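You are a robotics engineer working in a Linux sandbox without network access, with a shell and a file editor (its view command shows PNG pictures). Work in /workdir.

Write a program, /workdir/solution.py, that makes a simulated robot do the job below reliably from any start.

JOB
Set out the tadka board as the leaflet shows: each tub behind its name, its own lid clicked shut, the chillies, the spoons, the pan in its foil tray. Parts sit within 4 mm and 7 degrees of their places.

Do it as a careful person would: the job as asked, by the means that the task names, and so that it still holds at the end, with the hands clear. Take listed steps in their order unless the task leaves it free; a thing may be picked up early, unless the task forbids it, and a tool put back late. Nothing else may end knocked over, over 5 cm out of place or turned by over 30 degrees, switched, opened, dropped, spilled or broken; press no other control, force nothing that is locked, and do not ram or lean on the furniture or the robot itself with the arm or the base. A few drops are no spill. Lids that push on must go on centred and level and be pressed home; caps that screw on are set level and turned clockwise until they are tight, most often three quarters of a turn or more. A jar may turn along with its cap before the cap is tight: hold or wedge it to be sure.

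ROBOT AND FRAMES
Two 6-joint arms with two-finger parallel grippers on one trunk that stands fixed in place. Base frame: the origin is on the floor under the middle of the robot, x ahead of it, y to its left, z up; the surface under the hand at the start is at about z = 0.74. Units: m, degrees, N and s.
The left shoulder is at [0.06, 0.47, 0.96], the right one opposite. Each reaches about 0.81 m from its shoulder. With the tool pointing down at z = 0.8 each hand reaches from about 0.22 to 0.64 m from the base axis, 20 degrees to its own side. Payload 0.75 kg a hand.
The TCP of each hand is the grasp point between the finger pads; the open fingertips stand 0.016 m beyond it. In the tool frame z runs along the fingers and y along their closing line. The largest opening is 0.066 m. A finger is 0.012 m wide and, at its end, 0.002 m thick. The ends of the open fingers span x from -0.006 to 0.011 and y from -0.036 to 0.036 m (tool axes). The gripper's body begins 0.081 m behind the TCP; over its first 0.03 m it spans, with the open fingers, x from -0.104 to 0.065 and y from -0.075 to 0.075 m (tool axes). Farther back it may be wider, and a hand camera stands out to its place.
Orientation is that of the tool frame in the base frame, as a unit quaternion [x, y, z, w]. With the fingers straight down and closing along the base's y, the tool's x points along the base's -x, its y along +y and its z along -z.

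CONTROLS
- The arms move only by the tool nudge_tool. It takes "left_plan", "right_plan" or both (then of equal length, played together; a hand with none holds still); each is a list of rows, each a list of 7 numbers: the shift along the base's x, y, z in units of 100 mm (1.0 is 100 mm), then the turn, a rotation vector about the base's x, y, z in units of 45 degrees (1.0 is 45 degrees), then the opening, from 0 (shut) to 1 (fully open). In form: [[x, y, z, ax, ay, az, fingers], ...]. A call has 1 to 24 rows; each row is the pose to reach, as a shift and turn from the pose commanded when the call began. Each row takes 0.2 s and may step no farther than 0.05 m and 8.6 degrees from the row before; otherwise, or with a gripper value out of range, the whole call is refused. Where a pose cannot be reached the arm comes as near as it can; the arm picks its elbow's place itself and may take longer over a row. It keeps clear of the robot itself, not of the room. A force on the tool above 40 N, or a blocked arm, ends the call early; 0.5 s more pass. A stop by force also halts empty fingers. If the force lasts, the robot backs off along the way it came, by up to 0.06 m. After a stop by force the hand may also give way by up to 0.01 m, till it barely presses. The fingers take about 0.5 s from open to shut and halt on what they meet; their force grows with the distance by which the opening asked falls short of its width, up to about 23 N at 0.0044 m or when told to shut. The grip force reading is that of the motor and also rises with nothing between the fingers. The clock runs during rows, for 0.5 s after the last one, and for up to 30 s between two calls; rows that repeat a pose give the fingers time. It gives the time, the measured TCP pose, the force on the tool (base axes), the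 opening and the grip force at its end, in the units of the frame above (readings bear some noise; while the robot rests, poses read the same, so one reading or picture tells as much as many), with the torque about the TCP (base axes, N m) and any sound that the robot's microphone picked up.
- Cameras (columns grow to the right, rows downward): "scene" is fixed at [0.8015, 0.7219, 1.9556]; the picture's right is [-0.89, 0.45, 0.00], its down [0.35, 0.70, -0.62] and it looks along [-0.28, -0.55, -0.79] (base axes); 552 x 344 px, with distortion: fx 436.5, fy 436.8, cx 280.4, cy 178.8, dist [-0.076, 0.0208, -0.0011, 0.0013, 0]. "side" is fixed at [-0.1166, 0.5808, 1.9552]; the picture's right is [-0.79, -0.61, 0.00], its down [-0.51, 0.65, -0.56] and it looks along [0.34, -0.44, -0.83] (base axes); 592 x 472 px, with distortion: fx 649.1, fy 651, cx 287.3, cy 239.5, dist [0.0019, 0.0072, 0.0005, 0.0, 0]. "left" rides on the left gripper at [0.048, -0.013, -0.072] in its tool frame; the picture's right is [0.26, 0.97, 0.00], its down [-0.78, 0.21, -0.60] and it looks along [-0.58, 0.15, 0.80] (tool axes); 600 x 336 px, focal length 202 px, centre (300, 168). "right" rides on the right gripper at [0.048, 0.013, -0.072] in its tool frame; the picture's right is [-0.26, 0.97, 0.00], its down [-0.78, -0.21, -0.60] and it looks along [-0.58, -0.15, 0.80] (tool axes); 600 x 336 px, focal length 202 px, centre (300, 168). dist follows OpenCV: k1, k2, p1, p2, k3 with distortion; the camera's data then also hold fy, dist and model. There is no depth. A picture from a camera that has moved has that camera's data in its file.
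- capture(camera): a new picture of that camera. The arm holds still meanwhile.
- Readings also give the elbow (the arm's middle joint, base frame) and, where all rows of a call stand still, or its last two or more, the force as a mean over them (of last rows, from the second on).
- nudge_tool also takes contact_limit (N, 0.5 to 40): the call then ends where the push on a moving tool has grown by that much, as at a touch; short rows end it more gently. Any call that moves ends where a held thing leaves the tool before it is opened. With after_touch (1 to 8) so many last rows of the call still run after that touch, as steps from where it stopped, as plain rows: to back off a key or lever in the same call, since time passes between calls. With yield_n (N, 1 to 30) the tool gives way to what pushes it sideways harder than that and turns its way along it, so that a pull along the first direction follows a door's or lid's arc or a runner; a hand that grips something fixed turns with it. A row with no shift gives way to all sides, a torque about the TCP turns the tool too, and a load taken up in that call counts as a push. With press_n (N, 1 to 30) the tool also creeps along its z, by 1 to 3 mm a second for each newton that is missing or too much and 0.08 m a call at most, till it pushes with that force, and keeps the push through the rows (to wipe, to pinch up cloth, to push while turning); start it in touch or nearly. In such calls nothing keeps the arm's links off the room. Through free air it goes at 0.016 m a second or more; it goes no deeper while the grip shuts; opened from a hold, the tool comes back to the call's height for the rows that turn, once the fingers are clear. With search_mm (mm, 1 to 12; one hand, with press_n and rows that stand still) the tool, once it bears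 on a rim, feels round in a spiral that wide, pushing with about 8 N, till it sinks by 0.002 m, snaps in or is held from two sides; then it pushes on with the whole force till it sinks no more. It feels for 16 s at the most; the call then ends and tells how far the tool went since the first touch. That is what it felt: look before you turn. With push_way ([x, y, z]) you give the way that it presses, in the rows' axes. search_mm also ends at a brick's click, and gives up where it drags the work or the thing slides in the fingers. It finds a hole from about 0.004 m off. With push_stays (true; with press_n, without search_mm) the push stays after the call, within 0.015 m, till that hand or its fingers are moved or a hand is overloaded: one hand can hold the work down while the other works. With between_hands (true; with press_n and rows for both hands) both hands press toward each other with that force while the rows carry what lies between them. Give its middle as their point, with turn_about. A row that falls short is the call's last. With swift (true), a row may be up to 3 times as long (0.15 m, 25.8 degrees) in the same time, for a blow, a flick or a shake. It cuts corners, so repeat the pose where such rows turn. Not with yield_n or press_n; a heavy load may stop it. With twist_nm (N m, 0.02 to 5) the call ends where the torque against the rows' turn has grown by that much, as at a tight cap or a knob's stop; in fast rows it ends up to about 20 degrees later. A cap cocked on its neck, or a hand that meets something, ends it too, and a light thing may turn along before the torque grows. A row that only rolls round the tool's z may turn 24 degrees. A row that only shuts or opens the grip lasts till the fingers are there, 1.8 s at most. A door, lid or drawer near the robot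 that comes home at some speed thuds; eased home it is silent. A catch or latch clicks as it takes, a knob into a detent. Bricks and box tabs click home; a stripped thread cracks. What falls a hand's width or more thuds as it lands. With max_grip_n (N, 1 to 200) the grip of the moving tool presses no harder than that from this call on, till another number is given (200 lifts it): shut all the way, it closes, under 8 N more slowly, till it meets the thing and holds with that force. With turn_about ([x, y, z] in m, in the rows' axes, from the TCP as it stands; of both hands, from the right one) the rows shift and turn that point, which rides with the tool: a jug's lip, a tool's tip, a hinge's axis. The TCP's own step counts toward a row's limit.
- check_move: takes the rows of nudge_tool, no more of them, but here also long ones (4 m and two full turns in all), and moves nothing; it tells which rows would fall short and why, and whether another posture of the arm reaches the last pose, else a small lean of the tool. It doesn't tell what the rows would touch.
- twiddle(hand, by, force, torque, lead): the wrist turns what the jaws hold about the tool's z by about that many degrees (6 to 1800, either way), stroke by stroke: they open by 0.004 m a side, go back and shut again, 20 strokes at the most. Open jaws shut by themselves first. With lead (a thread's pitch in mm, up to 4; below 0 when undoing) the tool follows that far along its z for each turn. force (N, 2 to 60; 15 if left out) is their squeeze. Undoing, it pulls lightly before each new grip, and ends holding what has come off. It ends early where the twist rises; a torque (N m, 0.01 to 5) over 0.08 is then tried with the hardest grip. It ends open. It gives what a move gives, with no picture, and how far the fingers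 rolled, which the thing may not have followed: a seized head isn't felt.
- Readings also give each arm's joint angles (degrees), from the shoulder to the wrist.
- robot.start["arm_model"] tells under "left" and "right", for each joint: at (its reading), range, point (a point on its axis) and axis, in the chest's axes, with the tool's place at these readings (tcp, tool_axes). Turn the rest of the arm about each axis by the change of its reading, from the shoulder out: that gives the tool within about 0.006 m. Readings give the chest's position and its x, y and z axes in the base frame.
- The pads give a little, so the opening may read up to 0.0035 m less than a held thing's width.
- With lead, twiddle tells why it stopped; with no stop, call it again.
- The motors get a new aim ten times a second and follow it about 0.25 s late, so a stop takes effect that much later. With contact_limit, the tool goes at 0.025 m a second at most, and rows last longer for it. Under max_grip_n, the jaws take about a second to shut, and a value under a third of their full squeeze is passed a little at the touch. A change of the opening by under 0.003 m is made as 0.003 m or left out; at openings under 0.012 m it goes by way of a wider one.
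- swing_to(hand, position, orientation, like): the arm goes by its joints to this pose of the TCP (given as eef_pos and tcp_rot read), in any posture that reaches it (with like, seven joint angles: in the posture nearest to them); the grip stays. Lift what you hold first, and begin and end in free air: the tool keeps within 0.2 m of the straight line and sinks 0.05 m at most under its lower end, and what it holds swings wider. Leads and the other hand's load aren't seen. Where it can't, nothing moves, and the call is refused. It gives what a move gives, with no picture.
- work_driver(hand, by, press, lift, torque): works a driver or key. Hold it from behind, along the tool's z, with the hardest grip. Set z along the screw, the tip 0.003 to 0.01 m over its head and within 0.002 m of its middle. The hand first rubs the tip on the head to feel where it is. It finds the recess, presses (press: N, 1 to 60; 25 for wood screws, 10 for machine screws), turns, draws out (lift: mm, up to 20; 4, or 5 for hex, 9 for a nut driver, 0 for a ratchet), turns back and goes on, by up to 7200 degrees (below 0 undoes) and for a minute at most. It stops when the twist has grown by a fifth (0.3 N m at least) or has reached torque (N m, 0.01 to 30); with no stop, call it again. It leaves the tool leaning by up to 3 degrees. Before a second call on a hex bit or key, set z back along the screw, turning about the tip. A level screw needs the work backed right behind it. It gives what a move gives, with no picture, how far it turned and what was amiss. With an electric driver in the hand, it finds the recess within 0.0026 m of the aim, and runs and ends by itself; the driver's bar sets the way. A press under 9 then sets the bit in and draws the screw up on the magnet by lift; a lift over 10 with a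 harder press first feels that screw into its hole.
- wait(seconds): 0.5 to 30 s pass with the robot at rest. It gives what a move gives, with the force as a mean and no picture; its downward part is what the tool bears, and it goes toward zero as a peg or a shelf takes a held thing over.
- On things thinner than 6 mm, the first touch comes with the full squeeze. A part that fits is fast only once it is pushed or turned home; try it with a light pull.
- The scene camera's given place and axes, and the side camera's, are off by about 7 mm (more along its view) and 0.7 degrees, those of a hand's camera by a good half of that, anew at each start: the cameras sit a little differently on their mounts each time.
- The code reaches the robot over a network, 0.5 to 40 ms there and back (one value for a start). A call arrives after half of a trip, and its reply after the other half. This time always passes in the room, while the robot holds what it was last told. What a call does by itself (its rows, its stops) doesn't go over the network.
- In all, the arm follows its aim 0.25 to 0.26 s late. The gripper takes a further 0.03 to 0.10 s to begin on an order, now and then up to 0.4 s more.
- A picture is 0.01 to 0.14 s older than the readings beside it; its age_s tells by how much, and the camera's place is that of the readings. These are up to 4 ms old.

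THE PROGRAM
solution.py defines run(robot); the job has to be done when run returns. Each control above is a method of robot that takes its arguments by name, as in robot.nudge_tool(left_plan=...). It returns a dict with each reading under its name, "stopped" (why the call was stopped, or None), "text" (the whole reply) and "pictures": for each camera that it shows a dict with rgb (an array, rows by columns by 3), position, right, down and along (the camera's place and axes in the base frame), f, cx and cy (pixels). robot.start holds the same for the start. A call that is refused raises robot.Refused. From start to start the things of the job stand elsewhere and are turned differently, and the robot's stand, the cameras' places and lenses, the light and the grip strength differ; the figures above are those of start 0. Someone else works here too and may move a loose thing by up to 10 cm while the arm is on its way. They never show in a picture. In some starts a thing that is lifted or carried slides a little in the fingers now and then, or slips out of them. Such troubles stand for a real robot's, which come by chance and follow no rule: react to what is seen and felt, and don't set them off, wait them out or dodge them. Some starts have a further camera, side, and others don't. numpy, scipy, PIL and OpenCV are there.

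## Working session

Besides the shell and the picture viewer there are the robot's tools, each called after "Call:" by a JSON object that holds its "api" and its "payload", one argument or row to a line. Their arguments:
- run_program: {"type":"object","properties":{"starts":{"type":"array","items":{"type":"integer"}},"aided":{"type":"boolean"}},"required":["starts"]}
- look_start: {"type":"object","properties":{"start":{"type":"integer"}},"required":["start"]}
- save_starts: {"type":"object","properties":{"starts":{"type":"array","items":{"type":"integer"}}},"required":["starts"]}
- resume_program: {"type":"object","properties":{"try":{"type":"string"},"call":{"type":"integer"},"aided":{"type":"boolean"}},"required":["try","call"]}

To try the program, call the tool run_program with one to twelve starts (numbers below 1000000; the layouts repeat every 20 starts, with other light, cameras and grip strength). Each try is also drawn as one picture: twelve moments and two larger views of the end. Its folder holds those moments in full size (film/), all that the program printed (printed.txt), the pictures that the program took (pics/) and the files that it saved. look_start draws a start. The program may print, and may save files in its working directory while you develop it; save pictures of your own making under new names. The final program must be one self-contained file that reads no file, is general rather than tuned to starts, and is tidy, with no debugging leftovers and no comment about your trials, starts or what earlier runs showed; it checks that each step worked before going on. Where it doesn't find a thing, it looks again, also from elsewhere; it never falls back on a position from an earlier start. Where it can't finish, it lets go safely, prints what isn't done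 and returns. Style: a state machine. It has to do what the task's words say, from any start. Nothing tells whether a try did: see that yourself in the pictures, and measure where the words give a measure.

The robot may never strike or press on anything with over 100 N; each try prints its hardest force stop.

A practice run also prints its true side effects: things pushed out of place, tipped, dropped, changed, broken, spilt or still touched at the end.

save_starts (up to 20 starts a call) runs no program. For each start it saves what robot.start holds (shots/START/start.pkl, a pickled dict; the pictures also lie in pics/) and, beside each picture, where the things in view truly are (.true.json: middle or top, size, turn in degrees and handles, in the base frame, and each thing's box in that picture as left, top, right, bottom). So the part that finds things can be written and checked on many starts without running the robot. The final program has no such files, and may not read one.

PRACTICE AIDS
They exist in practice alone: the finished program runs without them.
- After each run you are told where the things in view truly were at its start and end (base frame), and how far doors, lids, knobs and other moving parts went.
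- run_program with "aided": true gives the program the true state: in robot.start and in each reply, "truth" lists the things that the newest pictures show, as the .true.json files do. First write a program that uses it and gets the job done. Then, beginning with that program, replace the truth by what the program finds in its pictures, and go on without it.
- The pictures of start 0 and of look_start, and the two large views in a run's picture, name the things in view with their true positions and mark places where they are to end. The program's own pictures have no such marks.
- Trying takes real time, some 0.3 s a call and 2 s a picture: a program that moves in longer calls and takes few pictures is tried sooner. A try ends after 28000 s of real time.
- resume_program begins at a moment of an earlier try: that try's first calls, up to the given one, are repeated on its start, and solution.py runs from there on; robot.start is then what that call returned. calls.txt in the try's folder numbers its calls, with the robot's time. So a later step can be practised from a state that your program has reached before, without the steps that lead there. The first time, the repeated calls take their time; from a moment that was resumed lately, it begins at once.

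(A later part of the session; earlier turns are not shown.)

```bash
cd /workdir/dev; ./lg.sh 040 | cut -c1-170; cat > g3.py <<'E'
from util import *
import sys
run=os.path.basename(glob.glob(f'../runs/{sys.argv[1]}*')[0]); R,L,F=rec(run)
V=[vw(run,n+1) for n in range(len(R))]
v0=V[0]; B=R[0]['board']; G=B@pose((*RECESS,-HOLE_DEPTH))
def plane(v,z,k=3,half=100):
    g=(np.stack(np.meshgrid(np.arange(2*half*k),np.arange(2*half*k)),-1)/k-half)*MM
    P=apply(G,np.concatenate([g,np.full(g.shape[:2]+(1,),z*MM)],-1))
    return v0.sample(v.rgb,v0.project(P),cv2.INTER_CUBIC,cv2.BORDER_CONSTANT).astype(np.float32),g/MM
ims=[plane(v,13)[0] for v in V]
sheet('p',[ims[i][::-1].clip(0,255).astype(np.uint8)[::1,::1] for i in (0,1,2)],3)
E
python3 g3.py 040
```

```text
view 80 45 [ 0.3 -0.1  0.9]
push (-90, 30) [53.   3.   7.3] [-2.9, 6.7, 1.5] [[0.346, 0.075, 0.765, -150.0], [0.407, 0.004, 0.771, -90.0]]
push (-90, -20) [-50.   -2.9  11.5] [2.5, -7.5, -2.2] [[0.347, 0.077, 0.765, -149.0], [0.407, 0.005, 0.771, -90.0]]
push (-90, 30) [51.7  4.1  8.3] [-3.4, 7.2, 1.2] [[0.346, 0.076, 0.765, -148.0], [0.407, 0.005, 0.771, -90.0]]
push (-90, -20) [-51.1  -2.5  11.7] [2.7, -7.3, -1.4] [[0.347, 0.078, 0.766, -148.0], [0.407, 0.006, 0.771, -90.0]]
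push (0, 30) [ 2.2 51.   7.8] [-4.4, 4.0, 0.1] [[0.347, 0.078, 0.765, -148.0], [0.407, 0.006, 0.771, -90.0]]
push (0, -20) [ -2.  -52.5  12.2] [4.9, -4.4, -3.3] [[0.346, 0.078, 0.765, -148.0], [0.407, 0.006, 0.771, -90.0]]
push (0, 30) [ 5.8 50.4  9.9] [-5.6, 2.8, 1.1] [[0.347, 0.078, 0.765, -148.0], [0.407, 0.006, 0.771, -90.0]]
push (0, -20) [ -1.7 -52.8  10.8] [5.3, -4.1, -1.2] [[0.346, 0.078, 0.766, -148.0], [0.407, 0.006, 0.771, -90.0]]
push (-45, 30) [35.7 36.1  7. ] [-9.6, 12.4, 5.6] [[0.346, 0.077, 0.765, -148.0], [0.407, 0.005, 0.771, -90.0]]
push (-45, -20) [-37.5 -37.   11.8] [9.1, -8.7, -4.1] [[0.345, 0.078, 0.766, -147.0], [0.406, 0.006, 0.771, -90.0]]
real 89s
```

View /workdir/view/p.png

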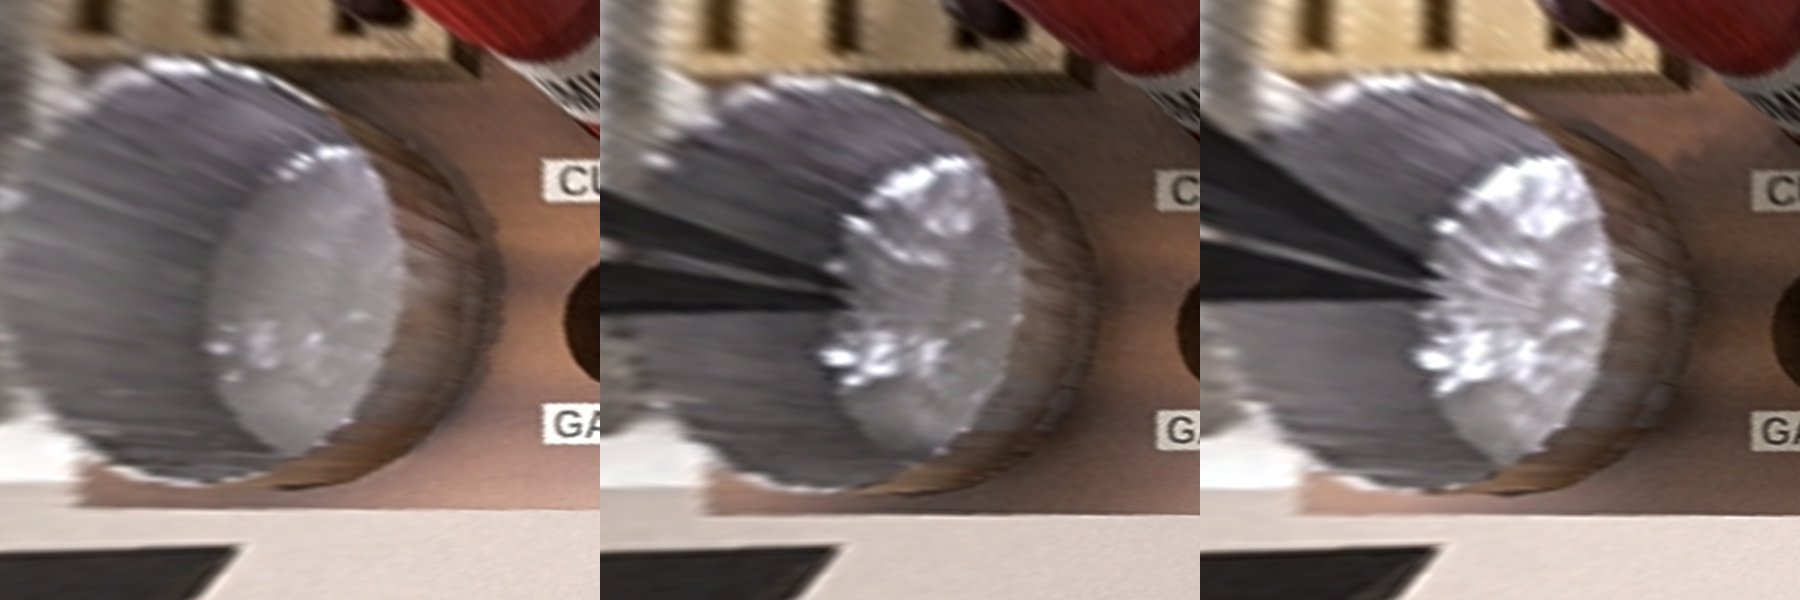

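```bash
cd /workdir
cat > exp/x6.py <<'E'
def _tr(s):
    for n,k,r in s.robot.log[::-1]:
        T={t['name']:t for t in r.get('truth') or []}
        if 'foil drip tray' in T:
            t=T['foil drip tray']; return round(t['centre'][2]*1000-765),t['tilt'],t['yaw']
def _st(s): return '%d/%d'%_tr(s)[:2]
W=46*MM
def _go(s):
    L=s.arms[0]; foil=s.scene.foil
    for bearing in (-102,-135,180,-90,-160,-120,-102,-150):
        s.take_turn(L); G=s.scene.board.place@foil.goal
        opts=[G@pinch(bearings(bearing*DEG)*(50*MM+W/2)+8*MM*UP,(bearing+side)*DEG,lean*DEG) for side in (90,-90) for lean in (10,20,0)]
        tool=opts[int(np.argmax(ease(L,np.array(opts),W,[TABLE_SOLID],s.scene.obstacles(foil))))]
        s.travel(L,raised(tool,.06)); s.look(L); G2=s.scene.board.place@foil.goal; tool=G2@inverse(G)@tool; G=G2
        near=G[:3,:3]@bearings(bearing*DEG); tg=np.cross(UP,near)
        def P(r,t,z): return shifted(tool,(near*(r-50)+tg*t+UP*(z-8))*MM)
        def at():
            d=(L.tool[:3,3]-tool[:3,3])/MM; return '(%.1f %.1f)'%(d@near+50,d[2]+8)
        L.set_opening(W)
        if _tr(s)[0]<3:
            L.move(P(48,0,24),stride=.015); L.move(P(65,0,24),stride=.004,free=False); L.move(P(48,0,24),stride=.01,free=False)
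        _log('bearing',bearing,'start',_tr(s))
        L.move(P(49,0,14),stride=.015); L.move(P(49,0,2),stride=.003,free=False); z0=(L.tool[2,3]-tool[2,3])/MM+8
        for k,t in enumerate((0,0,10,-10,0,18,-18,0)):
            if _tr(s)[0]<3: break
            out=[]
            L.move(P(49,t,z0+2),stride=.005,free=False); L.settle(P(49,t,z0+2),2*MM,1*MM,2); out.append(at())
            L.move(P(60,t,z0+1.5),stride=.004,free=False,push=1.5*near); out+=[at(),_st(s)]
            L.move(P(60,t,z0+5),stride=.002,free=False,push=1.5*near); out+=[at(),_st(s)]
            L.move(P(49,t,z0+5),stride=.006,free=False); out+=[_st(s),_tr(s)[2]]
            _log('  z0 %.1f'%z0,t,*out)
        L.move(P(49,0,40),stride=.015,free=False); s.calibration.loosen_board(2*MM)
    return State.END
Job.choose=_go
def run(robot,_r=run):
    globals()['print']=lambda *a,**k: None
    _r(robot)
E
python3 dev/build.py dev/trace.py exp/res.py exp/x6.py && python3 -c "import solution"; grep -n "^def ease" -A14 src/50_plan.py | cut -c1-160
```

```text
25:def ease(arm, tools, gape, supports, obstacles, wanted=True):
26-    """From 0 (impossible) to 1, how easily the arm takes or leaves something at each of these poses."""
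27-    scores = freedom(arm, tools) * wanted
28-    able = np.flatnonzero(scores)
29-    if len(able):
30-        tools, gripper = tools[able], gripper_points(gape)
31-        room = np.min([room_at(stage, *gripper, obstacles) for stage in (tools, backed(tools, 0.02), raised(tools, 0.03))]
32-                      + [room_at(backed(tools, STANDOFF), *gripper_points(FULL_OPENING), obstacles)], 0)
33-        clear = (room > 0) & (room_at(tools, *gripper, supports) > 0)
34-        scores[able] *= clear * np.minimum(1, 0.3 + room / (10 * MM))
35-    return scores
36-
37-
38-def route(arm, start, target, solids, width, load=()):
39-    """The corners of the lowest clear way to the target, or None. load: points that the tool carries."""
```

Call:
{"api": "resume_program", "payload": {
  "try": "036_start41",
  "call": 320,
  "aided": true
}}

```text
start 41: the program ran to its end; ended at 2002 s after 1154 calls; force stops 10, the hardest at 44 N; side effects: td drip broken; picture: runs/041_start41/film.png
truly, at the start (base frame, m): tadka board middle [0.483, 0.03, 0.771], turned -87.0 degrees; ghee tub middle [0.607, -0.195, 0.773], turned -90.0 degrees; hing tub middle [0.527, -0.195, 0.773], turned -90.0 degrees; cumin tub middle [0.607, -0.355, 0.773], turned -90.0 degrees; mustard tub middle [0.527, -0.275, 0.773], turned -90.0 degrees; garlic tub middle [0.539, -0.364, 0.773], turned 158.0 degrees; turmeric tub middle [0.596, -0.288, 0.773], turned 118.0 degrees; large ghee spoon middle [0.609, 0.313, 0.818], turned -92.0 degrees; medium cumin spoon middle [0.61, 0.417, 0.811], turned -92.0 degrees; small hing spoon middle [0.606, 0.366, 0.806], turned -92.0 degrees; foil drip tray middle [0.505, 0.426, 0.762], turned -92.0 degrees; black tadka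 pan middle [0.377, 0.386, 0.77], turned -84.0 degrees; whole chilli middle [0.433, 0.294, 0.755], turned -101.0 degrees; whole chilli middle [0.485, 0.291, 0.755], turned -92.0 degrees; whole chilli middle [0.538, 0.289, 0.755], turned -83.0 degrees; yellow lid middle [0.367, -0.275, 0.755], turned 90.0 degrees
truly, at the end (base frame, m): tadka board middle [0.428, -0.016, 0.771], turned -89.0 degrees; ghee tub middle [0.613, -0.204, 0.773], turned -89.0 degrees; hing tub middle [0.533, -0.205, 0.773], turned -89.0 degrees; cumin tub middle [0.441, -0.052, 0.776], turned -93.0 degrees; mustard tub middle [0.534, -0.285, 0.773], turned -89.0 degrees; garlic tub middle [0.547, -0.374, 0.773], turned 157.0 degrees; turmeric tub middle [0.62, -0.272, 0.773], turned 120.0 degrees; large ghee spoon middle [0.609, 0.313, 0.818], turned -92.0 degrees; medium cumin spoon middle [0.61, 0.417, 0.811], turned -92.0 degrees; small hing spoon middle [0.605, 0.366, 0.806], turned -92.0 degrees; foil drip tray middle [0.368, 0.055, 0.77], turned -147.0 degrees; black tadka pan middle [0.377, 0.386, 0.77], turned -84.0 degrees; whole chilli middle [0.476, 0.018, 0.774], turned 1.0 degrees; whole chilli middle [0.485, 0.291, 0.755], turned -92.0 degrees; whole chilli middle [0.538, 0.289, 0.755], turned -83.0 degrees; yellow lid middle [0.374, -0.287, 0.755], turned 91.0 degrees
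```

```bash
cd /workdir/dev; ./lg.sh 041 | cut -c1-130 | head -48
```

```text
bearing -102 start (1, 0, -150.0)
  loosen 2.0
bearing -135 start (0, 0, -146.0)
  loosen 2.0
bearing 180 start (0, 0, -146.0)
  loosen 2.0
bearing -90 start (3, 3, -146.0)
  loosen 2.0
bearing -160 start (0, 0, -146.0)
  loosen 2.0
bearing -120 start (0, 0, -146.0)
  loosen 2.0
bearing -102 start (5, 5, -147.0)
  z0 5.9 0 (49.0 7.4) (58.2 8.0) 1/0 (59.7 10.7) 1/0 1/0 -146.0
  loosen 2.0
bearing -150 start (1, 1, -146.0)
  EVENT left sed its limit at 40 N (the readings are from after the stop) None
RECOVER foil tray #75 t633
  loosen 10.8
bearing -102 start (1, 1, -145.0)
  loosen 2.0
bearing -135 start (2, 1, -146.0)
  EVENT left sed its limit at 44 N (the readings are from after the stop) None
RECOVER foil tray #95 t660
bearing -102 start (4, 4, -147.0)
  EVENT left sed its limit at 40 N (the readings are from after the stop) None
RECOVER foil tray #103 t672
bearing -102 start (5, 7, -147.0)
  z0 10.2 0 (50.0 11.5) (63.2 10.4) 5/7 (63.4 13.9) 5/7 5/7 -147.0
  z0 10.2 0 (50.0 11.6) (62.8 9.7) 5/7 (62.6 13.5) 5/7 5/7 -147.0
  z0 10.2 10 (50.9 11.6) (60.2 11.3) 5/7 (61.5 14.7) 5/7 5/7 -146.0
  z0 10.2 -10 (48.0 12.6) (63.9 12.2) 5/7 (63.8 15.6) 5/7 5/7 -146.0
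  z0 10.2 0 (49.1 11.7) (62.3 11.6) 5/7 (63.2 15.5) 5/7 5/7 -146.0
  z0 10.2 18 (50.9 11.7) (59.0 12.9) 5/7 (60.4 15.4) 5/7 5/7 -146.0
  z0 10.2 -18 (48.0 11.5) (60.9 15.4) 5/7 (62.7 15.8) 5/7 5/7 -147.0
  z0 10.2 0 (48.2 12.2) (61.8 12.2) 5/7 (63.0 15.1) 5/7 5/7 -147.0
  loosen 2.0
bearing -135 start (5, 7, -147.0)
  EVENT left sed its limit at 44 N (the readings are from after the stop) None
RECOVER foil tray #154 t738
bearing -102 start (5, 7, -147.0)
  z0 10.2 0 (48.7 13.0) (63.5 12.6) 5/7 (65.0 15.9) 5/7 5/7 -146.0
  z0 10.2 0 (49.4 12.9) (63.4 11.8) 5/7 (64.6 14.9) 5/7 5/7 -146.0
  z0 10.2 10 (51.4 11.0) (61.3 11.5) 5/7 (62.5 14.5) 5/7 5/7 -145.0
  z0 10.2 -10 (49.2 12.1) (64.7 12.2) 5/7 (64.4 15.9) 5/7 5/7 -145.0
  z0 10.2 0 (50.0 11.5) (62.7 11.2) 5/7 (64.1 14.5) 5/7 5/7 -145.0
  z0 10.2 18 (51.3 12.1) (59.4 11.6) 5/7 (60.7 14.5) 5/7 5/7 -143.0
  z0 10.2 -18 (47.9 11.9) (60.0 15.3) 5/7 (62.8 15.5) 5/7 5/7 -144.0
```

```bash
cd /workdir
cd dev; cat > e1.py <<'E'
from ed import sub
import re,glob
f=glob.glob('../src/60_*')[0]; s=open(f).read()
a=s.index("    def clamp(self):"); b=s.index("    def check(self):")
s=s[:a]+'''    def coax(self):
        foil, scene = self.part, self.scene
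        self.tries[foil] += 1
        seat = scene.board.place @ foil.goal
        low = math.atan2(*(seat[:3, :3].T @ foil.place[:3, 2])[1::-1])
        tools = np.array([[seat @ foil.drawing(low + turn * DEG, lean) for turn in COAX_TURNS] for lean in (-10, -16)])
        scores = np.array([[ease(arm, some, COAX_GAPE, [TABLE_SOLID], scene.obstacles(foil)).min() for some in tools]
                           for arm in self.arms])
        if not scores.any():
            raise Setback("the fingers can't get at it")
        hand, best = np.unravel_index(scores.argmax(), scores.shape)
        arm = self.transfer.arm = self.arms[hand]
        self.take_turn(arm)
        for turn, tool in zip(COAX_TURNS, tools[best]):
            outward = seat[:3, :3] @ bearings(low + turn * DEG)
            clear = shifted(tool, -9 * MM * outward)
            if arm.opening != COAX_GAPE:
                self.travel(arm, raised(clear, 0.05))
                arm.set_opening(COAX_GAPE)
            arm.move(raised(clear, 9 * MM), raised(clear, -3 * MM), stride=0.006, free=False)
            lift = arm.tool[2, 3] - tool[2, 3] + 1.5 * MM
            arm.move(raised(clear, lift), free=False)
            self.stroke(arm, tool, clear, lift, outward)
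        arm.move(raised(arm.tool, 0.05), stride=0.02, free=False)
        self.calibration.loosen_board(1.5 * MM)
        foil.place = seat
        return State.CHECK

    def stroke(self, arm, tool, clear, lift, outward):
        arm.move(raised(tool, lift), stride=0.005, free=False, push=COAX_FORCE * outward)
        arm.move(raised(tool, lift + 4 * MM), stride=0.002, free=False, push=COAX_FORCE * outward)
        arm.move(raised(clear, lift + 4 * MM), stride=0.006, free=False)

'''+s[b:]
s=s.replace('CLAMP = "right the foil tray by clamping its wall to the wall of its recess"','COAX = "ease the foil tray off the rim of its recess"')
s=s.replace("CLAMP_FORCE = 9\n","COAX_TURNS, COAX_GAPE, COAX_FORCE = (0, 22, -22), 3 * MM, 2.0\n").replace("State.CLAMP if jammed","State.COAX if jammed")
open(f,'w').write(s)
sub('26_','''    clamps = pinches((0, -65.3, 7), (0, 180)), pinches((-66.3, 0, 7), (90, -90))
''','')
sub('26_','''    def take(self, arm):
        arm.nip()
''','''    @staticmethod
    def drawing(bearing, lean):
        """The pose of the shut fingers on its floor, with their edge against its wall at this bearing."""
        return pinch(53 * MM * bearings(bearing) + 5 * MM * UP, bearing + math.pi, lean * DEG)

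    def take(self, arm):
        arm.nip()
''')
sub('30_','''        too_wide = 4.2 * MM
        for attempt in range(24):
            with contextlib.suppress(Slip):
                self.set_opening((12 - attempt % 5) * MM, max_grip_n=200)
                self.set_opening(max(2.5 * MM, too_wide - 0.8 * MM), rows=2)
            if self.grip > max(1.5, 3.0 - 0.15 * attempt) + 3.5 * max(0.0, self.width / MM - 2.7):
                return
            too_wide = min(too_wide, self.width)
''','''        opening = 4 * MM
        for attempt in range(24):
            with contextlib.suppress(Slip):
                self.set_opening((12 - attempt % 5) * MM, max_grip_n=200)
                self.set_opening(opening, rows=2)
            if self.grip > max(1.5, 3.0 - 0.15 * attempt) + np.clip(3.5 * (self.width / MM - 2.7), 0, 1):
                return
            if self.grip < 2:
                opening = max(2.5 * MM, opening - 0.4 * MM)
''')
E
python3 e1.py; grep -n "RECESS" ../src/*.py | cut -c1-190; cd ..; cat > exp/x2.py <<'E'
def _tr(s):
    for n,k,r in s.robot.log[::-1]:
        T={t['name']:t for t in r.get('truth') or []}
        if 'foil drip tray' in T:
            t=T['foil drip tray']; return round(t['centre'][2]*1000-765),t['tilt'],round(t['yaw'])
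def _st(s): return '%d/%d'%_tr(s)[:2]
def _stroke(s,arm,tool,clear,lift,outward):
    def at():
        d=(arm.tool[:3,3]-tool[:3,3])/MM; return '(%.1f %.1f)'%(d@outward+53,d[2]+5)
    if _tr(s)[0]<3: return
    out=['z0 %.1f'%(lift/MM+3.5),at(),_st(s)]
    arm.move(raised(tool, lift), stride=0.005, free=False, push=COAX_FORCE * outward); out+=[at(),_st(s)]
    arm.move(raised(tool, lift + 4 * MM), stride=0.002, free=False, push=COAX_FORCE * outward); out+=[at(),_st(s)]
    arm.move(raised(clear, lift + 4 * MM), stride=0.006, free=False); out+=[_st(s),_tr(s)[2]]
    _log('  stroke %d'%(math.atan2(outward[1],outward[0])/DEG+90),arm.hand[0],*out)
Job.stroke=_stroke
_N=[0]; _C=[0]; _ck=Job.check
def _check(s):
    part=s.part; s.tries[part]=0; s.tries[part,State.PLAN]=0
    r=_ck(s); _log('  STATE',len(s.robot.log),_tr(s),r.name)
    if any(max(q.get('left_grip_force',0),q.get('right_grip_force',0))>20 for n,k,q in s.robot.log[3:]): return State.END
    if _tr(s)[0]>2 and _C[0]<3 and part.place is not None and part.miss(s.scene.board.place)[0]<8*MM:
        _C[0]+=1; return State.COAX
    _log('  RESULT',_N[0],_C[0]); _C[0]=0; _N[0]+=1; part.done=False
    return State.CHOOSE if _N[0]<5 else State.END
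Job.check=_check
Job.open_parts=lambda s: [s.scene.foil] if s.tries[State.RECOVER]<5 and s.scene.foil.place is not None else []
Job.inspect=lambda s: State.END
Job.bring_board=lambda s: (s.tries.update({State.BRING_BOARD:9}),State.CHOOSE)[1]
def run(robot,_r=run):
    globals()['print']=lambda *a,**k: None
    _r(robot)
E
cp exp/res_015.py exp/res.py; grep -n "CLAMP\|clamp" dev/trace.py src/*.py; python3 dev/build.py dev/trace.py exp/res.py exp/x2.py && python3 -c "import solution"
```

```text
../src/25_board.py:15:RECESS, RECESS_RADIUS = (-0.073, -0.060), 0.063
../src/25_board.py:28:    outline.arc((*RECESS, 0), RECESS_RADIUS, 60, FALLS)
../src/26_things.py:309:        super().__init__("foil tray", pose((*RECESS, -HOLE_DEPTH)))
```

```bash
cd /workdir/dev; sed -n 8,32p ../src/25_board.py | cut -c1-170; cat > g4.py <<'E'
from util import *
from scipy.optimize import least_squares
res=[]
for run in ('015_start41','029_start0','016_start19','018_start35','017_start44','014_start40'):
    if not os.path.exists(f'../runs/{run}/rec.pkl'): continue
    R,L,F=rec(run); n0=0
    for n in range(20,min(len(R),60)):
        r=R[n]; B=r['board']; c=apply(B,(*RECESS,0))
        eye=r['camera'][:3,3]
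        if norm(eye-c)>.24: continue
        v=vw(run,n+1)
        if not v.shows(v.project(c)): continue
        a=np.arange(120)*3*DEG; rr=np.arange(56,70,.25)
        P=apply(B,np.array([*RECESS,0])+rr[None,:,None]*MM*bearings(a)[:,None,:])
        g=v.sample(v.rgb,v.project(P)).mean(2); ok=v.sees(P[:,28],[],0.0)>0
        d=np.abs(gaussian_filter(np.log(g+10),(0,2),order=(0,1))); k=d.argmax(1); ok&=(d.max(1)>.012)&(k>3)&(k<52)
        if ok.sum()<70: continue
        f=least_squares(lambda x:(x[0]*np.cos(a)+x[1]*np.sin(a)+x[2]-rr[k])[ok],[0,0,63],loss='cauchy',f_scale=.5)
        res.append(f.x); n0+=1
    if n0: print(run,n0,np.median(res[-n0:],0).round(2),np.std(res[-n0:],0).round(2))
E
python3 g4.py; ls ../runs | head -20 | tr '\n' ' '
```

```text
BOARD_TOP = 0.766
WELLS = {"yellow": (0.038, 0.092), "green": (0.110, 0.092), "red": (0.038, 0.012),
         "black": (0.110, 0.012), "white": (0.038, -0.068), "blue": (0.110, -0.068)}
SPICES = {"yellow": "ghee", "green": "hing", "red": "cumin",
          "black": "mustard", "white": "garlic", "blue": "turmeric"}
WELL_RADIUS = 0.0224
HOLE_DEPTH = 0.0138
RECESS, RECESS_RADIUS = (-0.073, -0.060), 0.063
GROOVES, GROOVE_Y = (-0.113, -0.073, -0.033), 0.052
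TRAY_TOP, TRAY_FLOOR = 0.0062, 0.002
SLOTS, SLOT_Y = (-0.1191, -0.0711, -0.0311), 0.114
RAIL_TOP, SLOT_FLOOR = 0.036, 0.002
RAIL = Solid(pose([-0.0731, 0.1139, 0]), (0.1244, 0.0219, RAIL_TOP))


def make_board_outline():
    outline = Outline().rectangle(-0.145, 0.145, -0.13, 0.13, 0, 7 * MM)
    for x, y in WELLS.values():
        outline.arc((x, y, 0), WELL_RADIUS, 30, FALLS)
        outline.rectangle(x - 0.0282, x + 0.0282, y - 0.04, y - 0.0267, 0, 4.5 * MM, RISES)
    outline.arc((*RECESS, 0), RECESS_RADIUS, 60, FALLS)
    outline.rectangle(-0.1354, -0.0108, 0.011, 0.093, TRAY_TOP, 6 * MM, RISES)
    for x in GROOVES:
        outline.rectangle(x - 0.013, x + 0.0128, GROOVE_Y - 0.0352, GROOVE_Y + 0.0352, TRAY_TOP, 6 * MM, FALLS)
    outline.rectangle(-0.1353, -0.0109, 0.103, 0.1248, RAIL_TOP, 4 * MM)
015_start41 3 [-0.14  0.04 62.86] [0.05 0.06 0.04]
014_start40 6 [-0.03  0.01 62.92] [0.34 0.14 0.11]
002_start15 003_start0 004_start0 005_start0 006_start20 006_start44 007_start20 008_start20 009_start20 009_start35 010_start10 010_start13 010_start14 010_start15 010_start17 010_start19 010_start29 010_start6 011_start0 012_start0 
```

```bash
cd /workdir
cd dev; python3 - <<'E'
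from ed import sub
sub('26_','pose((*RECESS, -HOLE_DEPTH))','pose((*FOIL_SEAT, -HOLE_DEPTH))')
sub('25_','RECESS, RECESS_RADIUS = (-0.073, -0.060), 0.063\n','RECESS, RECESS_RADIUS = (-0.073, -0.060), 0.063\nFOIL_SEAT = (-0.0714, -0.0602)\n')
sub('60_','(0, 22, -22), 3 * MM','(0, 28, -28), 3 * MM')
E
cd ..; python3 dev/build.py dev/trace.py exp/res.py exp/x2.py && python3 -c "import solution"; grep -n "_REFRESH" -A8 dev/trace.py | head -14 | cut -c1-200
```

```text
82:def _REFRESH(s):
83-    new=Scene(s.calibration)
84-    for a,b in zip(s.scene.parts+[s.scene.board],new.parts+[new.board]):
85-        for k in ('tools','liking','body','load','points','middle','reach','clouds','rests'):
86-            if k in b.__dict__: setattr(a,k,getattr(b,k))
87-_init=Job.__init__; _run=run
88-def _newinit(s,robot):
89-    _J[0]=s
90-    if not globals().get('RESUME'): _init(s,robot)
--
92:        import base64; s.__dict__.update(_loads(base64.b64decode(RESUME),robot)); _REFRESH(s)
93-        Job.survey=lambda s: State.CHOOSE
94-        for a in s.arms: a.grip=0.
95-Job.__init__=_newinit
```

```bash
cd /workdir; sed -i "s/for k in ('tools','liking',/for k in ('goal','seats','tools','liking',/" dev/trace.py; python3 dev/build.py dev/trace.py exp/res.py exp/x2.py && python3 -c "import solution"
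```

```text
(no output)
```

Call:
{"api": "resume_program", "payload": {
  "try": "015_start41",
  "call": 215,
  "aided": true
}}

```text
start 41: the program ran to its end; ended at 786 s after 307 calls; force stops 0; side effects: td drip broken; picture: runs/042_start41/film.png
truly, at the start (base frame, m): tadka board middle [0.483, 0.03, 0.771], turned -87.0 degrees; ghee tub middle [0.607, -0.195, 0.773], turned -90.0 degrees; hing tub middle [0.527, -0.195, 0.773], turned -90.0 degrees; cumin tub middle [0.607, -0.355, 0.773], turned -90.0 degrees; mustard tub middle [0.527, -0.275, 0.773], turned -90.0 degrees; garlic tub middle [0.539, -0.364, 0.773], turned 158.0 degrees; turmeric tub middle [0.596, -0.288, 0.773], turned 118.0 degrees; large ghee spoon middle [0.609, 0.313, 0.818], turned -92.0 degrees; medium cumin spoon middle [0.61, 0.417, 0.811], turned -92.0 degrees; small hing spoon middle [0.606, 0.366, 0.806], turned -92.0 degrees; foil drip tray middle [0.505, 0.426, 0.762], turned -92.0 degrees; black tadka pan middle [0.377, 0.386, 0.77], turned -84.0 degrees; whole chilli middle [0.433, 0.294, 0.755], turned -101.0 degrees; whole chilli middle [0.485, 0.291, 0.755], turned -92.0 degrees; whole chilli middle [0.538, 0.289, 0.755], turned -83.0 degrees; yellow lid middle [0.367, -0.275, 0.755], turned 90.0 degrees
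truly, at the end (base frame, m): tadka board middle [0.407, 0.001, 0.771], turned -89.0 degrees; ghee tub middle [0.607, -0.195, 0.773], turned -90.0 degrees; hing tub middle [0.527, -0.195, 0.773], turned -90.0 degrees; cumin tub middle [0.421, -0.036, 0.776], turned -93.0 degrees; mustard tub middle [0.527, -0.275, 0.773], turned -90.0 degrees; garlic tub middle [0.539, -0.364, 0.773], turned 157.0 degrees; turmeric tub middle [0.613, -0.263, 0.773], turned 119.0 degrees; large ghee spoon middle [0.609, 0.313, 0.818], turned -92.0 degrees; medium cumin spoon middle [0.61, 0.417, 0.811], turned -92.0 degrees; small hing spoon middle [0.605, 0.366, 0.806], turned -92.0 degrees; foil drip tray middle [0.339, 0.067, 0.77], turned 107.0 degrees; black tadka pan middle [0.377, 0.386, 0.77], turned -84.0 degrees; whole chilli middle [0.458, 0.034, 0.774], turned 1.0 degrees; whole chilli middle [0.485, 0.291, 0.755], turned -92.0 degrees; whole chilli middle [0.538, 0.289, 0.755], turned -83.0 degrees; yellow lid middle [0.367, -0.275, 0.755], turned 90.0 degrees
```

```bash
cd /workdir/dev; ./lg.sh 042 | grep "nip\|stroke\|STATE\|RESULT\|!!\|refit.*miss" | sed 's/refit foil tray p[0-9]* ok //; s/change.*miss//' | cut -c1-130
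```

```text
  nip 4.2/0.2 4.5/0.0 3.0/0.8 3.9/0.1 3.0/0.4 2.7/2.7
  STATE 39 (8, 8, -136) COAX
  stroke 255 l z0 7.8 (44.1 8.1) 8/8 (51.2 11.1) 8/8 (51.8 14.9) 8/8 8/8 -136
  stroke -76 l z0 8.4 (44.8 9.1) 8/8 (51.5 10.6) 8/8 (52.1 14.4) 8/8 8/8 -136
  stroke 227 l z0 8.2 (44.9 8.9) 8/8 (51.4 11.8) 8/8 (51.9 14.7) 8/8 8/8 -137
  STATE 64 (8, 8, -137) COAX
  stroke 242 l z0 7.8 (43.4 8.2) 8/8 (51.4 11.9) 8/7 (51.7 13.4) 8/8 8/8 -137
  stroke -89 l z0 7.8 (43.1 8.9) 8/8 (51.8 11.1) 8/8 (52.0 14.2) 8/8 8/8 -137
  stroke 214 l z0 8.9 (44.9 9.9) 8/8 (51.4 11.8) 7/7 (51.4 14.9) 7/7 7/7 -137
  STATE 89 (7, 7, -137) COAX
  stroke 257 l z0 7.6 (44.4 8.0) 7/7 (51.4 10.6) 7/7 (51.8 14.6) 7/7 7/7 -138
  stroke -74 l z0 7.6 (45.9 8.4) 7/7 (52.1 10.6) 7/7 (52.3 13.3) 7/7 7/7 -138
  stroke 229 l z0 8.1 (45.5 8.8) 7/7 (51.4 11.2) 7/7 (52.0 14.3) 7/6 7/7 -139
  STATE 114 (7, 7, -139) COAX
  RESULT 0 3
  nip 4.8/0.1 4.2/2.1 3.9/1.6 3.6/1.5 3.3/2.2 3.0/1.5 2.1/0.1 2.4/0.0 3.3/0.0 1.8/0.0 3.3/0.1 2.7/0.0 2.4/0.0 2.1/0.1 1.8/0.1 1.5/
  !! Setback the fingers missed it
  nip 3.9/1.3 4.2/1.2 3.0/2.2 3.9/0.1 3.6/0.5 2.7/2.1 3.3/0.8 2.7/0.7 3.0/0.0 2.4/2.0
  STATE 236 (1, 0, 145) CHOOSE
  RESULT 1 0
  nip 5.4/4.4
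  !! Setback it has slipped out
  nip 5.1/0.4 4.2/0.8 3.3/3.3 3.3/2.3 3.3/2.2 3.3/1.8 3.9/0.1 3.3/0.1 3.0/2.2 3.0/27.0
  !! Slip stopped in row 1 (left hand): the held thing left the tool; the commanded pose i
  STATE 308 (5, 5, 107) CHOOSE
```

```bash
cd /workdir/dev; grep "refit foil\|head\|lower\|GRASP\|EVENT" ../runs/042*/log.txt | sed 's/refit foil tray p[0-9]* ok //; s/change r\[[^]]*\] s\[[^]]*\]//; s/stopped in row.*: the/../' | cut -c1-130; cat > g5.py <<'E'
from util import *
import sys
run=os.path.basename(glob.glob(f'../runs/{sys.argv[1]}*')[0]); R,L,F=rec(run); B=None; last=None; o=[]
for k,(n,a,r) in enumerate(L):
    B=truth_of(r,'board') or B; t=truth_of(r,'foil')
    if not t or not B or not int(sys.argv[2])<=k<=int(sys.argv[3]): continue
    e=[x for x in R if x['call']<=k]; yaw=yaw_of(e[-1]['board']) if e else B['yaw']*DEG
    c=apply(inverse(pose(B['centre'],rot_z(yaw))),t['centre'])/MM-[-73,-60,0]
    s='(%.0f %.0f %d/%d)'%(c[0],c[1],round(t['centre'][2]*1000-765),t['tilt'])
    if s!=last and norm(c[:2])<12: o.append(f'{k}{s}')
    last=s
print(' '.join(o))
E
python3 g5.py 042 20 245
```

```text
  left head -15->-60 lean 10 off 0mm 45d cpu 1.0
  0.85/292  
GRASP foil tray #6 t360
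  EVENT left .. held thing left the tool None
  lower [0. 0.] -> 1.7 r[-0.2 -0.2  0.4] s[2.3 0.3 0.7] [3.4, 0.2, 4.0]
  0.71/297 0.60/253 0.68/305 0.62/265 0.55/290 0.50/250 0.47/276 0.55/256 0.49/292 0.52/265 0.47/298 0.62/290 0.52/300 0.71/299 0.
  0.77/296 0.64/239 0.67/301 0.63/254 0.55/270 0.49/232 0.55/262 0.47/237 0.53/277 0.59/274 0.51/282 0.63/290 0.50/300 0.71/299 0.
  0.79/287 0.60/240 0.67/290 0.71/258 0.58/267 0.48/235 0.53/266 0.55/236 0.57/280 0.54/268 0.55/287 0.62/286 0.55/304 0.70/286 0.
  0.80/282 0.60/238 0.70/281 0.76/256 0.55/277 0.48/234 0.51/270 0.57/235 0.53/274 0.59/262 0.50/283 0.61/277 0.50/297 0.74/289 0.
  right head 62->61 lean 23 off 0mm 0d cpu 2.6
  0.83/257 0.56/229 0.64/260 0.56/244 0.48/285 0.54/249 0.40/264 0.46/245 0.41/258 0.46/228 0.47/258 0.62/239 0.47/258 0.67/244 0.
GRASP foil tray #120 t546
  right head 62->61 lean 23 off 0mm 0d cpu 2.6
  0.68/234 0.74/236 0.42/231 0.47/266 0.39/287 0.50/258 0.40/275 0.47/240 0.39/257 0.56/236 0.50/269 0.45/239 0.49/268 0.40/246 0.
  left head 46->-44 lean 15neg off 0mm 90d cpu 0.7
  0.74/222 0.80/222 0.45/256 0.57/215 0.51/236 0.42/212 0.55/231 0.60/214 0.55/239 0.58/215 0.60/251 0.57/242 0.62/258 0.52/243 0.
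GRASP foil tray #187 t634
  EVENT left .. held thing left the tool None
  EVENT left .. held thing left the tool None
  EVENT left .. held thing left the tool None
  lower [0. 0.] -> 1.5 r[ 0.1 -0.3 -0.6] s[-1.9 -2.2  0.5] [-7.2, 2.8, 3.0]
  0.65/229 0.68/225 0.53/253 0.54/221 0.55/241 0.57/221 0.58/238 0.63/234 0.50/254 0.54/248 0.56/264 0.61/254 0.49/277 0.51/253 0.
  left head 31->-59 lean 10 off 0mm 90d cpu 1.7
  0.71/253 0.64/253 0.45/274 0.49/259 0.46/290 0.54/257 0.49/282 0.54/254 0.52/290 0.63/267 0.55/300 0.58/272 0.50/306 0.44/278 0.
GRASP foil tray #241 t701
  0.74/269 0.76/270 0.52/346 0.51/292 0.62/315 0.54/281 0.58/306 0.57/269 0.47/310 0.41/275 0.53/312 0.47/290 0.56/315 0.56/297 0.
  left head -14->-59 lean 4 off 0mm 45d cpu 0.9
  0.76/250 0.61/250 0.47/290 0.57/260 0.50/272 0.48/249 0.49/283 0.48/246 0.43/297 0.47/265 0.51/295 0.49/277 0.46/302 0.51/282 0.
GRASP foil tray #264 t736
  EVENT left .. held thing left the tool None
  EVENT left .. held thing left the tool None
  EVENT left .. held thing left the tool None
  lower [0. 0.] -> 2.4 r[-0.   0.  -0.2] s[-0.2 -0.5  1.4] [3.0, -3.3, 0.8]
  0.69/251 0.68/250 0.51/271 0.54/250 0.54/295 0.64/248 0.55/286 0.48/249 0.57/289 0.48/259 0.55/294 0.50/266 0.54/295 0.54/262 0.
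22(3 -1 19/3) 24(4 1 14/1) 25(4 1 14/0) 26(4 2 11/10) 27(3 1 11/11) 28(3 0 11/11) 29(3 0 10/9) 30(3 0 10/10) 31(2 0 8/8) 52(3 0 8/8) 54(2 0 8/8) 55(2 -1 8/8) 59(2 -0 8/8) 67(2 1 8/8) 68(2 -0 8/7) 69(2 -0 8/8) 77(3 -0 8/8) 79(2 1 7/7) 81(2 -0 7/7) 93(2 1 7/7) 98(3 -0 7/7) 102(2 -0 8/7) 103(2 -0 7/7) 105(3 -0 7/6) 106(3 -0 7/7) 109(2 -0 7/7) 124(1 1 8/7) 125(2 -0 7/7) 128(2 2 8/7) 129(2 1 7/7) 130(3 3 8/7) 131(2 2 7/7) 132(3 2 7/7) 133(2 1 6/6) 134(3 2 6/5) 135(2 -0 4/3) 136(2 2 1/0) 143(2 1 0/0) 144(2 2 1/0) 145(2 1 0/0) 146(2 1 1/0) 151(2 1 0/0) 152(2 1 1/0) 153(2 1 0/0) 154(2 1 1/0) 155(2 1 0/0) 156(2 1 1/0) 157(2 1 0/0) 158(2 1 1/0) 159(2 1 0/0) 160(2 1 1/0) 161(1 1 1/0) 162(1 -0 1/0) 165(1 -0 0/0) 166(1 -0 1/0) 194(1 1 1/0) 195(1 -0 1/0) 196(1 1 1/0) 201(0 1 1/0) 202(1 1 1/0) 203(-1 -0 1/0) 212(-2 -2 10/5) 213(-5 1 20/5) 215(-2 2 11/3) 216(-1 3 9/4) 217(-2 3 11/3) 218(-2 3 10/4) 219(-1 3 10/5) 220(2 3 10/9) 221(2 3 7/7) 222(1 3 9/9) 223(0 2 7/7) 224(-1 2 9/7) 225(-1 2 7/6) 226(0 2 5/4) 227(0 2 2/2) 228(1 2 1/0)
```

```bash
cd /workdir/dev; python3 fo20.py 042 122 142 40; python3 q1.py 042 126 140 | cut -c1-110
```

```text
126 2 ask 3.6  w 0.0042 2.1 [0.3956, 0.0416, 0.8022] [-2.1, -2.9, 1.3] [2. 0. 6.] 7 [0.122, 0.122, 0.027] 
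127 1 ask 10.0 200 w 0.0102 0.0 [0.3975, 0.0405, 0.8022] [-2.9, -4.1, 1.1] [2. 0. 6.] 7 [0.122, 0.122, 0.027] 
128 2 ask 3.6  w 0.0039 1.6 [0.3971, 0.0423, 0.8029] [-0.4, 0.0, 1.1] [2. 2. 7.] 7 [0.122, 0.122, 0.027] 
129 1 ask 9.0 200 w 0.0099 0.2 [0.3988, 0.0414, 0.8025] [0.4, -0.8, 0.8] [2. 1. 6.] 7 [0.122, 0.122, 0.027] 
130 2 ask 3.2  w 0.0036 1.5 [0.3968, 0.0427, 0.8023] [-1.8, -1.2, 0.8] [3. 3. 7.] 7 [0.122, 0.122, 0.027] 
131 1 ask 8.0 200 w 0.0075 0.3 [0.3978, 0.0419, 0.8021] [-0.4, -1.8, 1.6] [2. 2. 6.] 7 [0.122, 0.122, 0.027] 
132 2 ask 2.8  w 0.0033 2.2 [0.3957, 0.0429, 0.8018] [-1.5, 0.3, 0.2] [3. 2. 6.] 7 [0.122, 0.122, 0.027] 
133 1 ask 12.0 200 w 0.0123 0.0 [0.3983, 0.0417, 0.8018] [2.0, 2.1, -0.3] [2. 1. 5.] 6 [0.122, 0.122, 0.027] 
134 2 ask 2.8  w 0.003 1.5 [0.3951, 0.0431, 0.8014] [-3.3, -1.7, 0.7] [3. 2. 5.] 5 [0.122, 0.122, 0.027] 
135 1 ask 11.0 200 w 0.0111 0.1 [0.3979, 0.042, 0.8014] [-0.1, 1.0, 0.6] [2. 0. 3.] 3 [0.122, 0.122, 0.027] 
136 2 ask 2.5  w 0.0021 0.1 [0.3967, 0.0405, 0.8004] [-2.5, -3.0, 0.3] [2. 2. 0.] 0 [0.122, 0.122, 0.027] 
137 1 ask 10.0 200 w 0.0102 0.1 [0.3971, 0.0404, 0.8005] [-1.0, -3.1, 1.5] [2. 2. 0.] 0 [0.122, 0.122, 0.027] 
138 2 ask 2.5  w 0.0024 0.0 [0.3975, 0.0406, 0.8006] [-2.2, -3.5, 0.2] [2. 2. 0.] 0 [0.122, 0.122, 0.027] 
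139 1 ask 9.0 200 w 0.0087 0.0 [0.3978, 0.0405, 0.8006] [-1.5, -2.2, 0.9] [2. 2. 0.] 0 [0.122, 0.122, 0.027] 
140 2 ask 2.5  w 0.0033 0.0 [0.3979, 0.0411, 0.8007] [-1.2, -0.3, 0.4] [2. 2. 0.] 0 [0.122, 0.122, 0.027] 
```

```bash
cd /workdir/dev; python3 - <<'E'
from util import *
R,L,F=rec('042_start41')
print([(k,truth_of(r,'foil')['yaw'],truth_of(r,'foil')['tilt']) for k,(n,a,r) in enumerate(L) if 120<k<138 and truth_of(r,'foil')])
print([(k,truth_of(r,'foil')['yaw'],truth_of(r,'foil')['tilt']) for k,(n,a,r) in enumerate(L) if 218<k<230 and truth_of(r,'foil')])
print(L[130][2]['text'][:900])
print(truth_of(L[130][2],'foil'))
E
grep -h "truly\|moving\|went" ../runs/042*/printed.txt | head -3; ls ../runs/042*/
```

```text
[(121, -139.0, 7), (122, -139.0, 7), (123, -139.0, 7), (124, -140.0, 7), (125, -141.0, 7), (126, -140.0, 7), (127, -139.0, 7), (128, -138.0, 7), (129, -138.0, 7), (130, -137.0, 7), (131, -137.0, 7), (132, -135.0, 7), (133, -135.0, 6), (134, -133.0, 5), (135, -129.0, 3), (136, -128.0, 0), (137, -128.0, 0)]
[(219, 145.0, 5), (220, 146.0, 9), (221, 146.0, 7), (222, 146.0, 9), (223, 146.0, 7), (224, 145.0, 7), (225, 145.0, 6), (226, 145.0, 4), (227, 145.0, 2), (228, 145.0, 0), (229, 145.0, 0)]
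time: 558.3
left_eef_pos: [0.2965, 0.4019, 1.0548]
left_tcp_rot: [-0.176, 0.984, -0.02, 0.003]
left_contact_force: [1.0, -0.1, -0.2]
left_mean force: [0.71, -0.56, -0.29]
left_ft_torque: [0.0, -0.04, 0.0]
left_gripper_width: 0.0657
left_grip_force: 0.1
left_joint angles: [14.5, -22.2, 0.0, 113.3, 2.0, 87.7, 34.7]
left_elbow: [0.0041, 0.485, 1.26]
right_eef_pos: [0.3968, 0.0427, 0.8023]
right_tcp_rot: [-0.48, 0.853, 0.078, 0.188]
right_contact_force: [-1.8, -1.2, 0.8]
right_mean force: [-1.24, -0.81, 0.69]
right_ft_torque: [0.12, -0.02, -0.04]
right_gripper_width: 0.0036
right_grip_force: 1.5
right_joint angles: [57.4, 48.3, 0.0, 67.3, -3.4, 41.1, 0.7]
right_elbow: [0.2022, -0.2479, 1.1149]
right joints allow a turn about the tool's z of: [170.0, -170.0]
chest position: [-0.0001, -0.0, 0.9599]
chest axes: [[1.0, 0.0, 0.0], [0.0, 1.0, 0.0], [0.0, 0.0, 1.0]]
{'name': 'foil drip tray', 'centre': [0.349, 0.072, 0.773], 'size': [0.122, 0.122, 0.027], 'yaw': -137.0, 'tilt': 7, 'foot_top_z': [0.748, 0.797]}
calls.txt
film
film.png
log.pkl
log.txt
pics
printed.txt
rec.pkl
snap.pkl
solution.py
```

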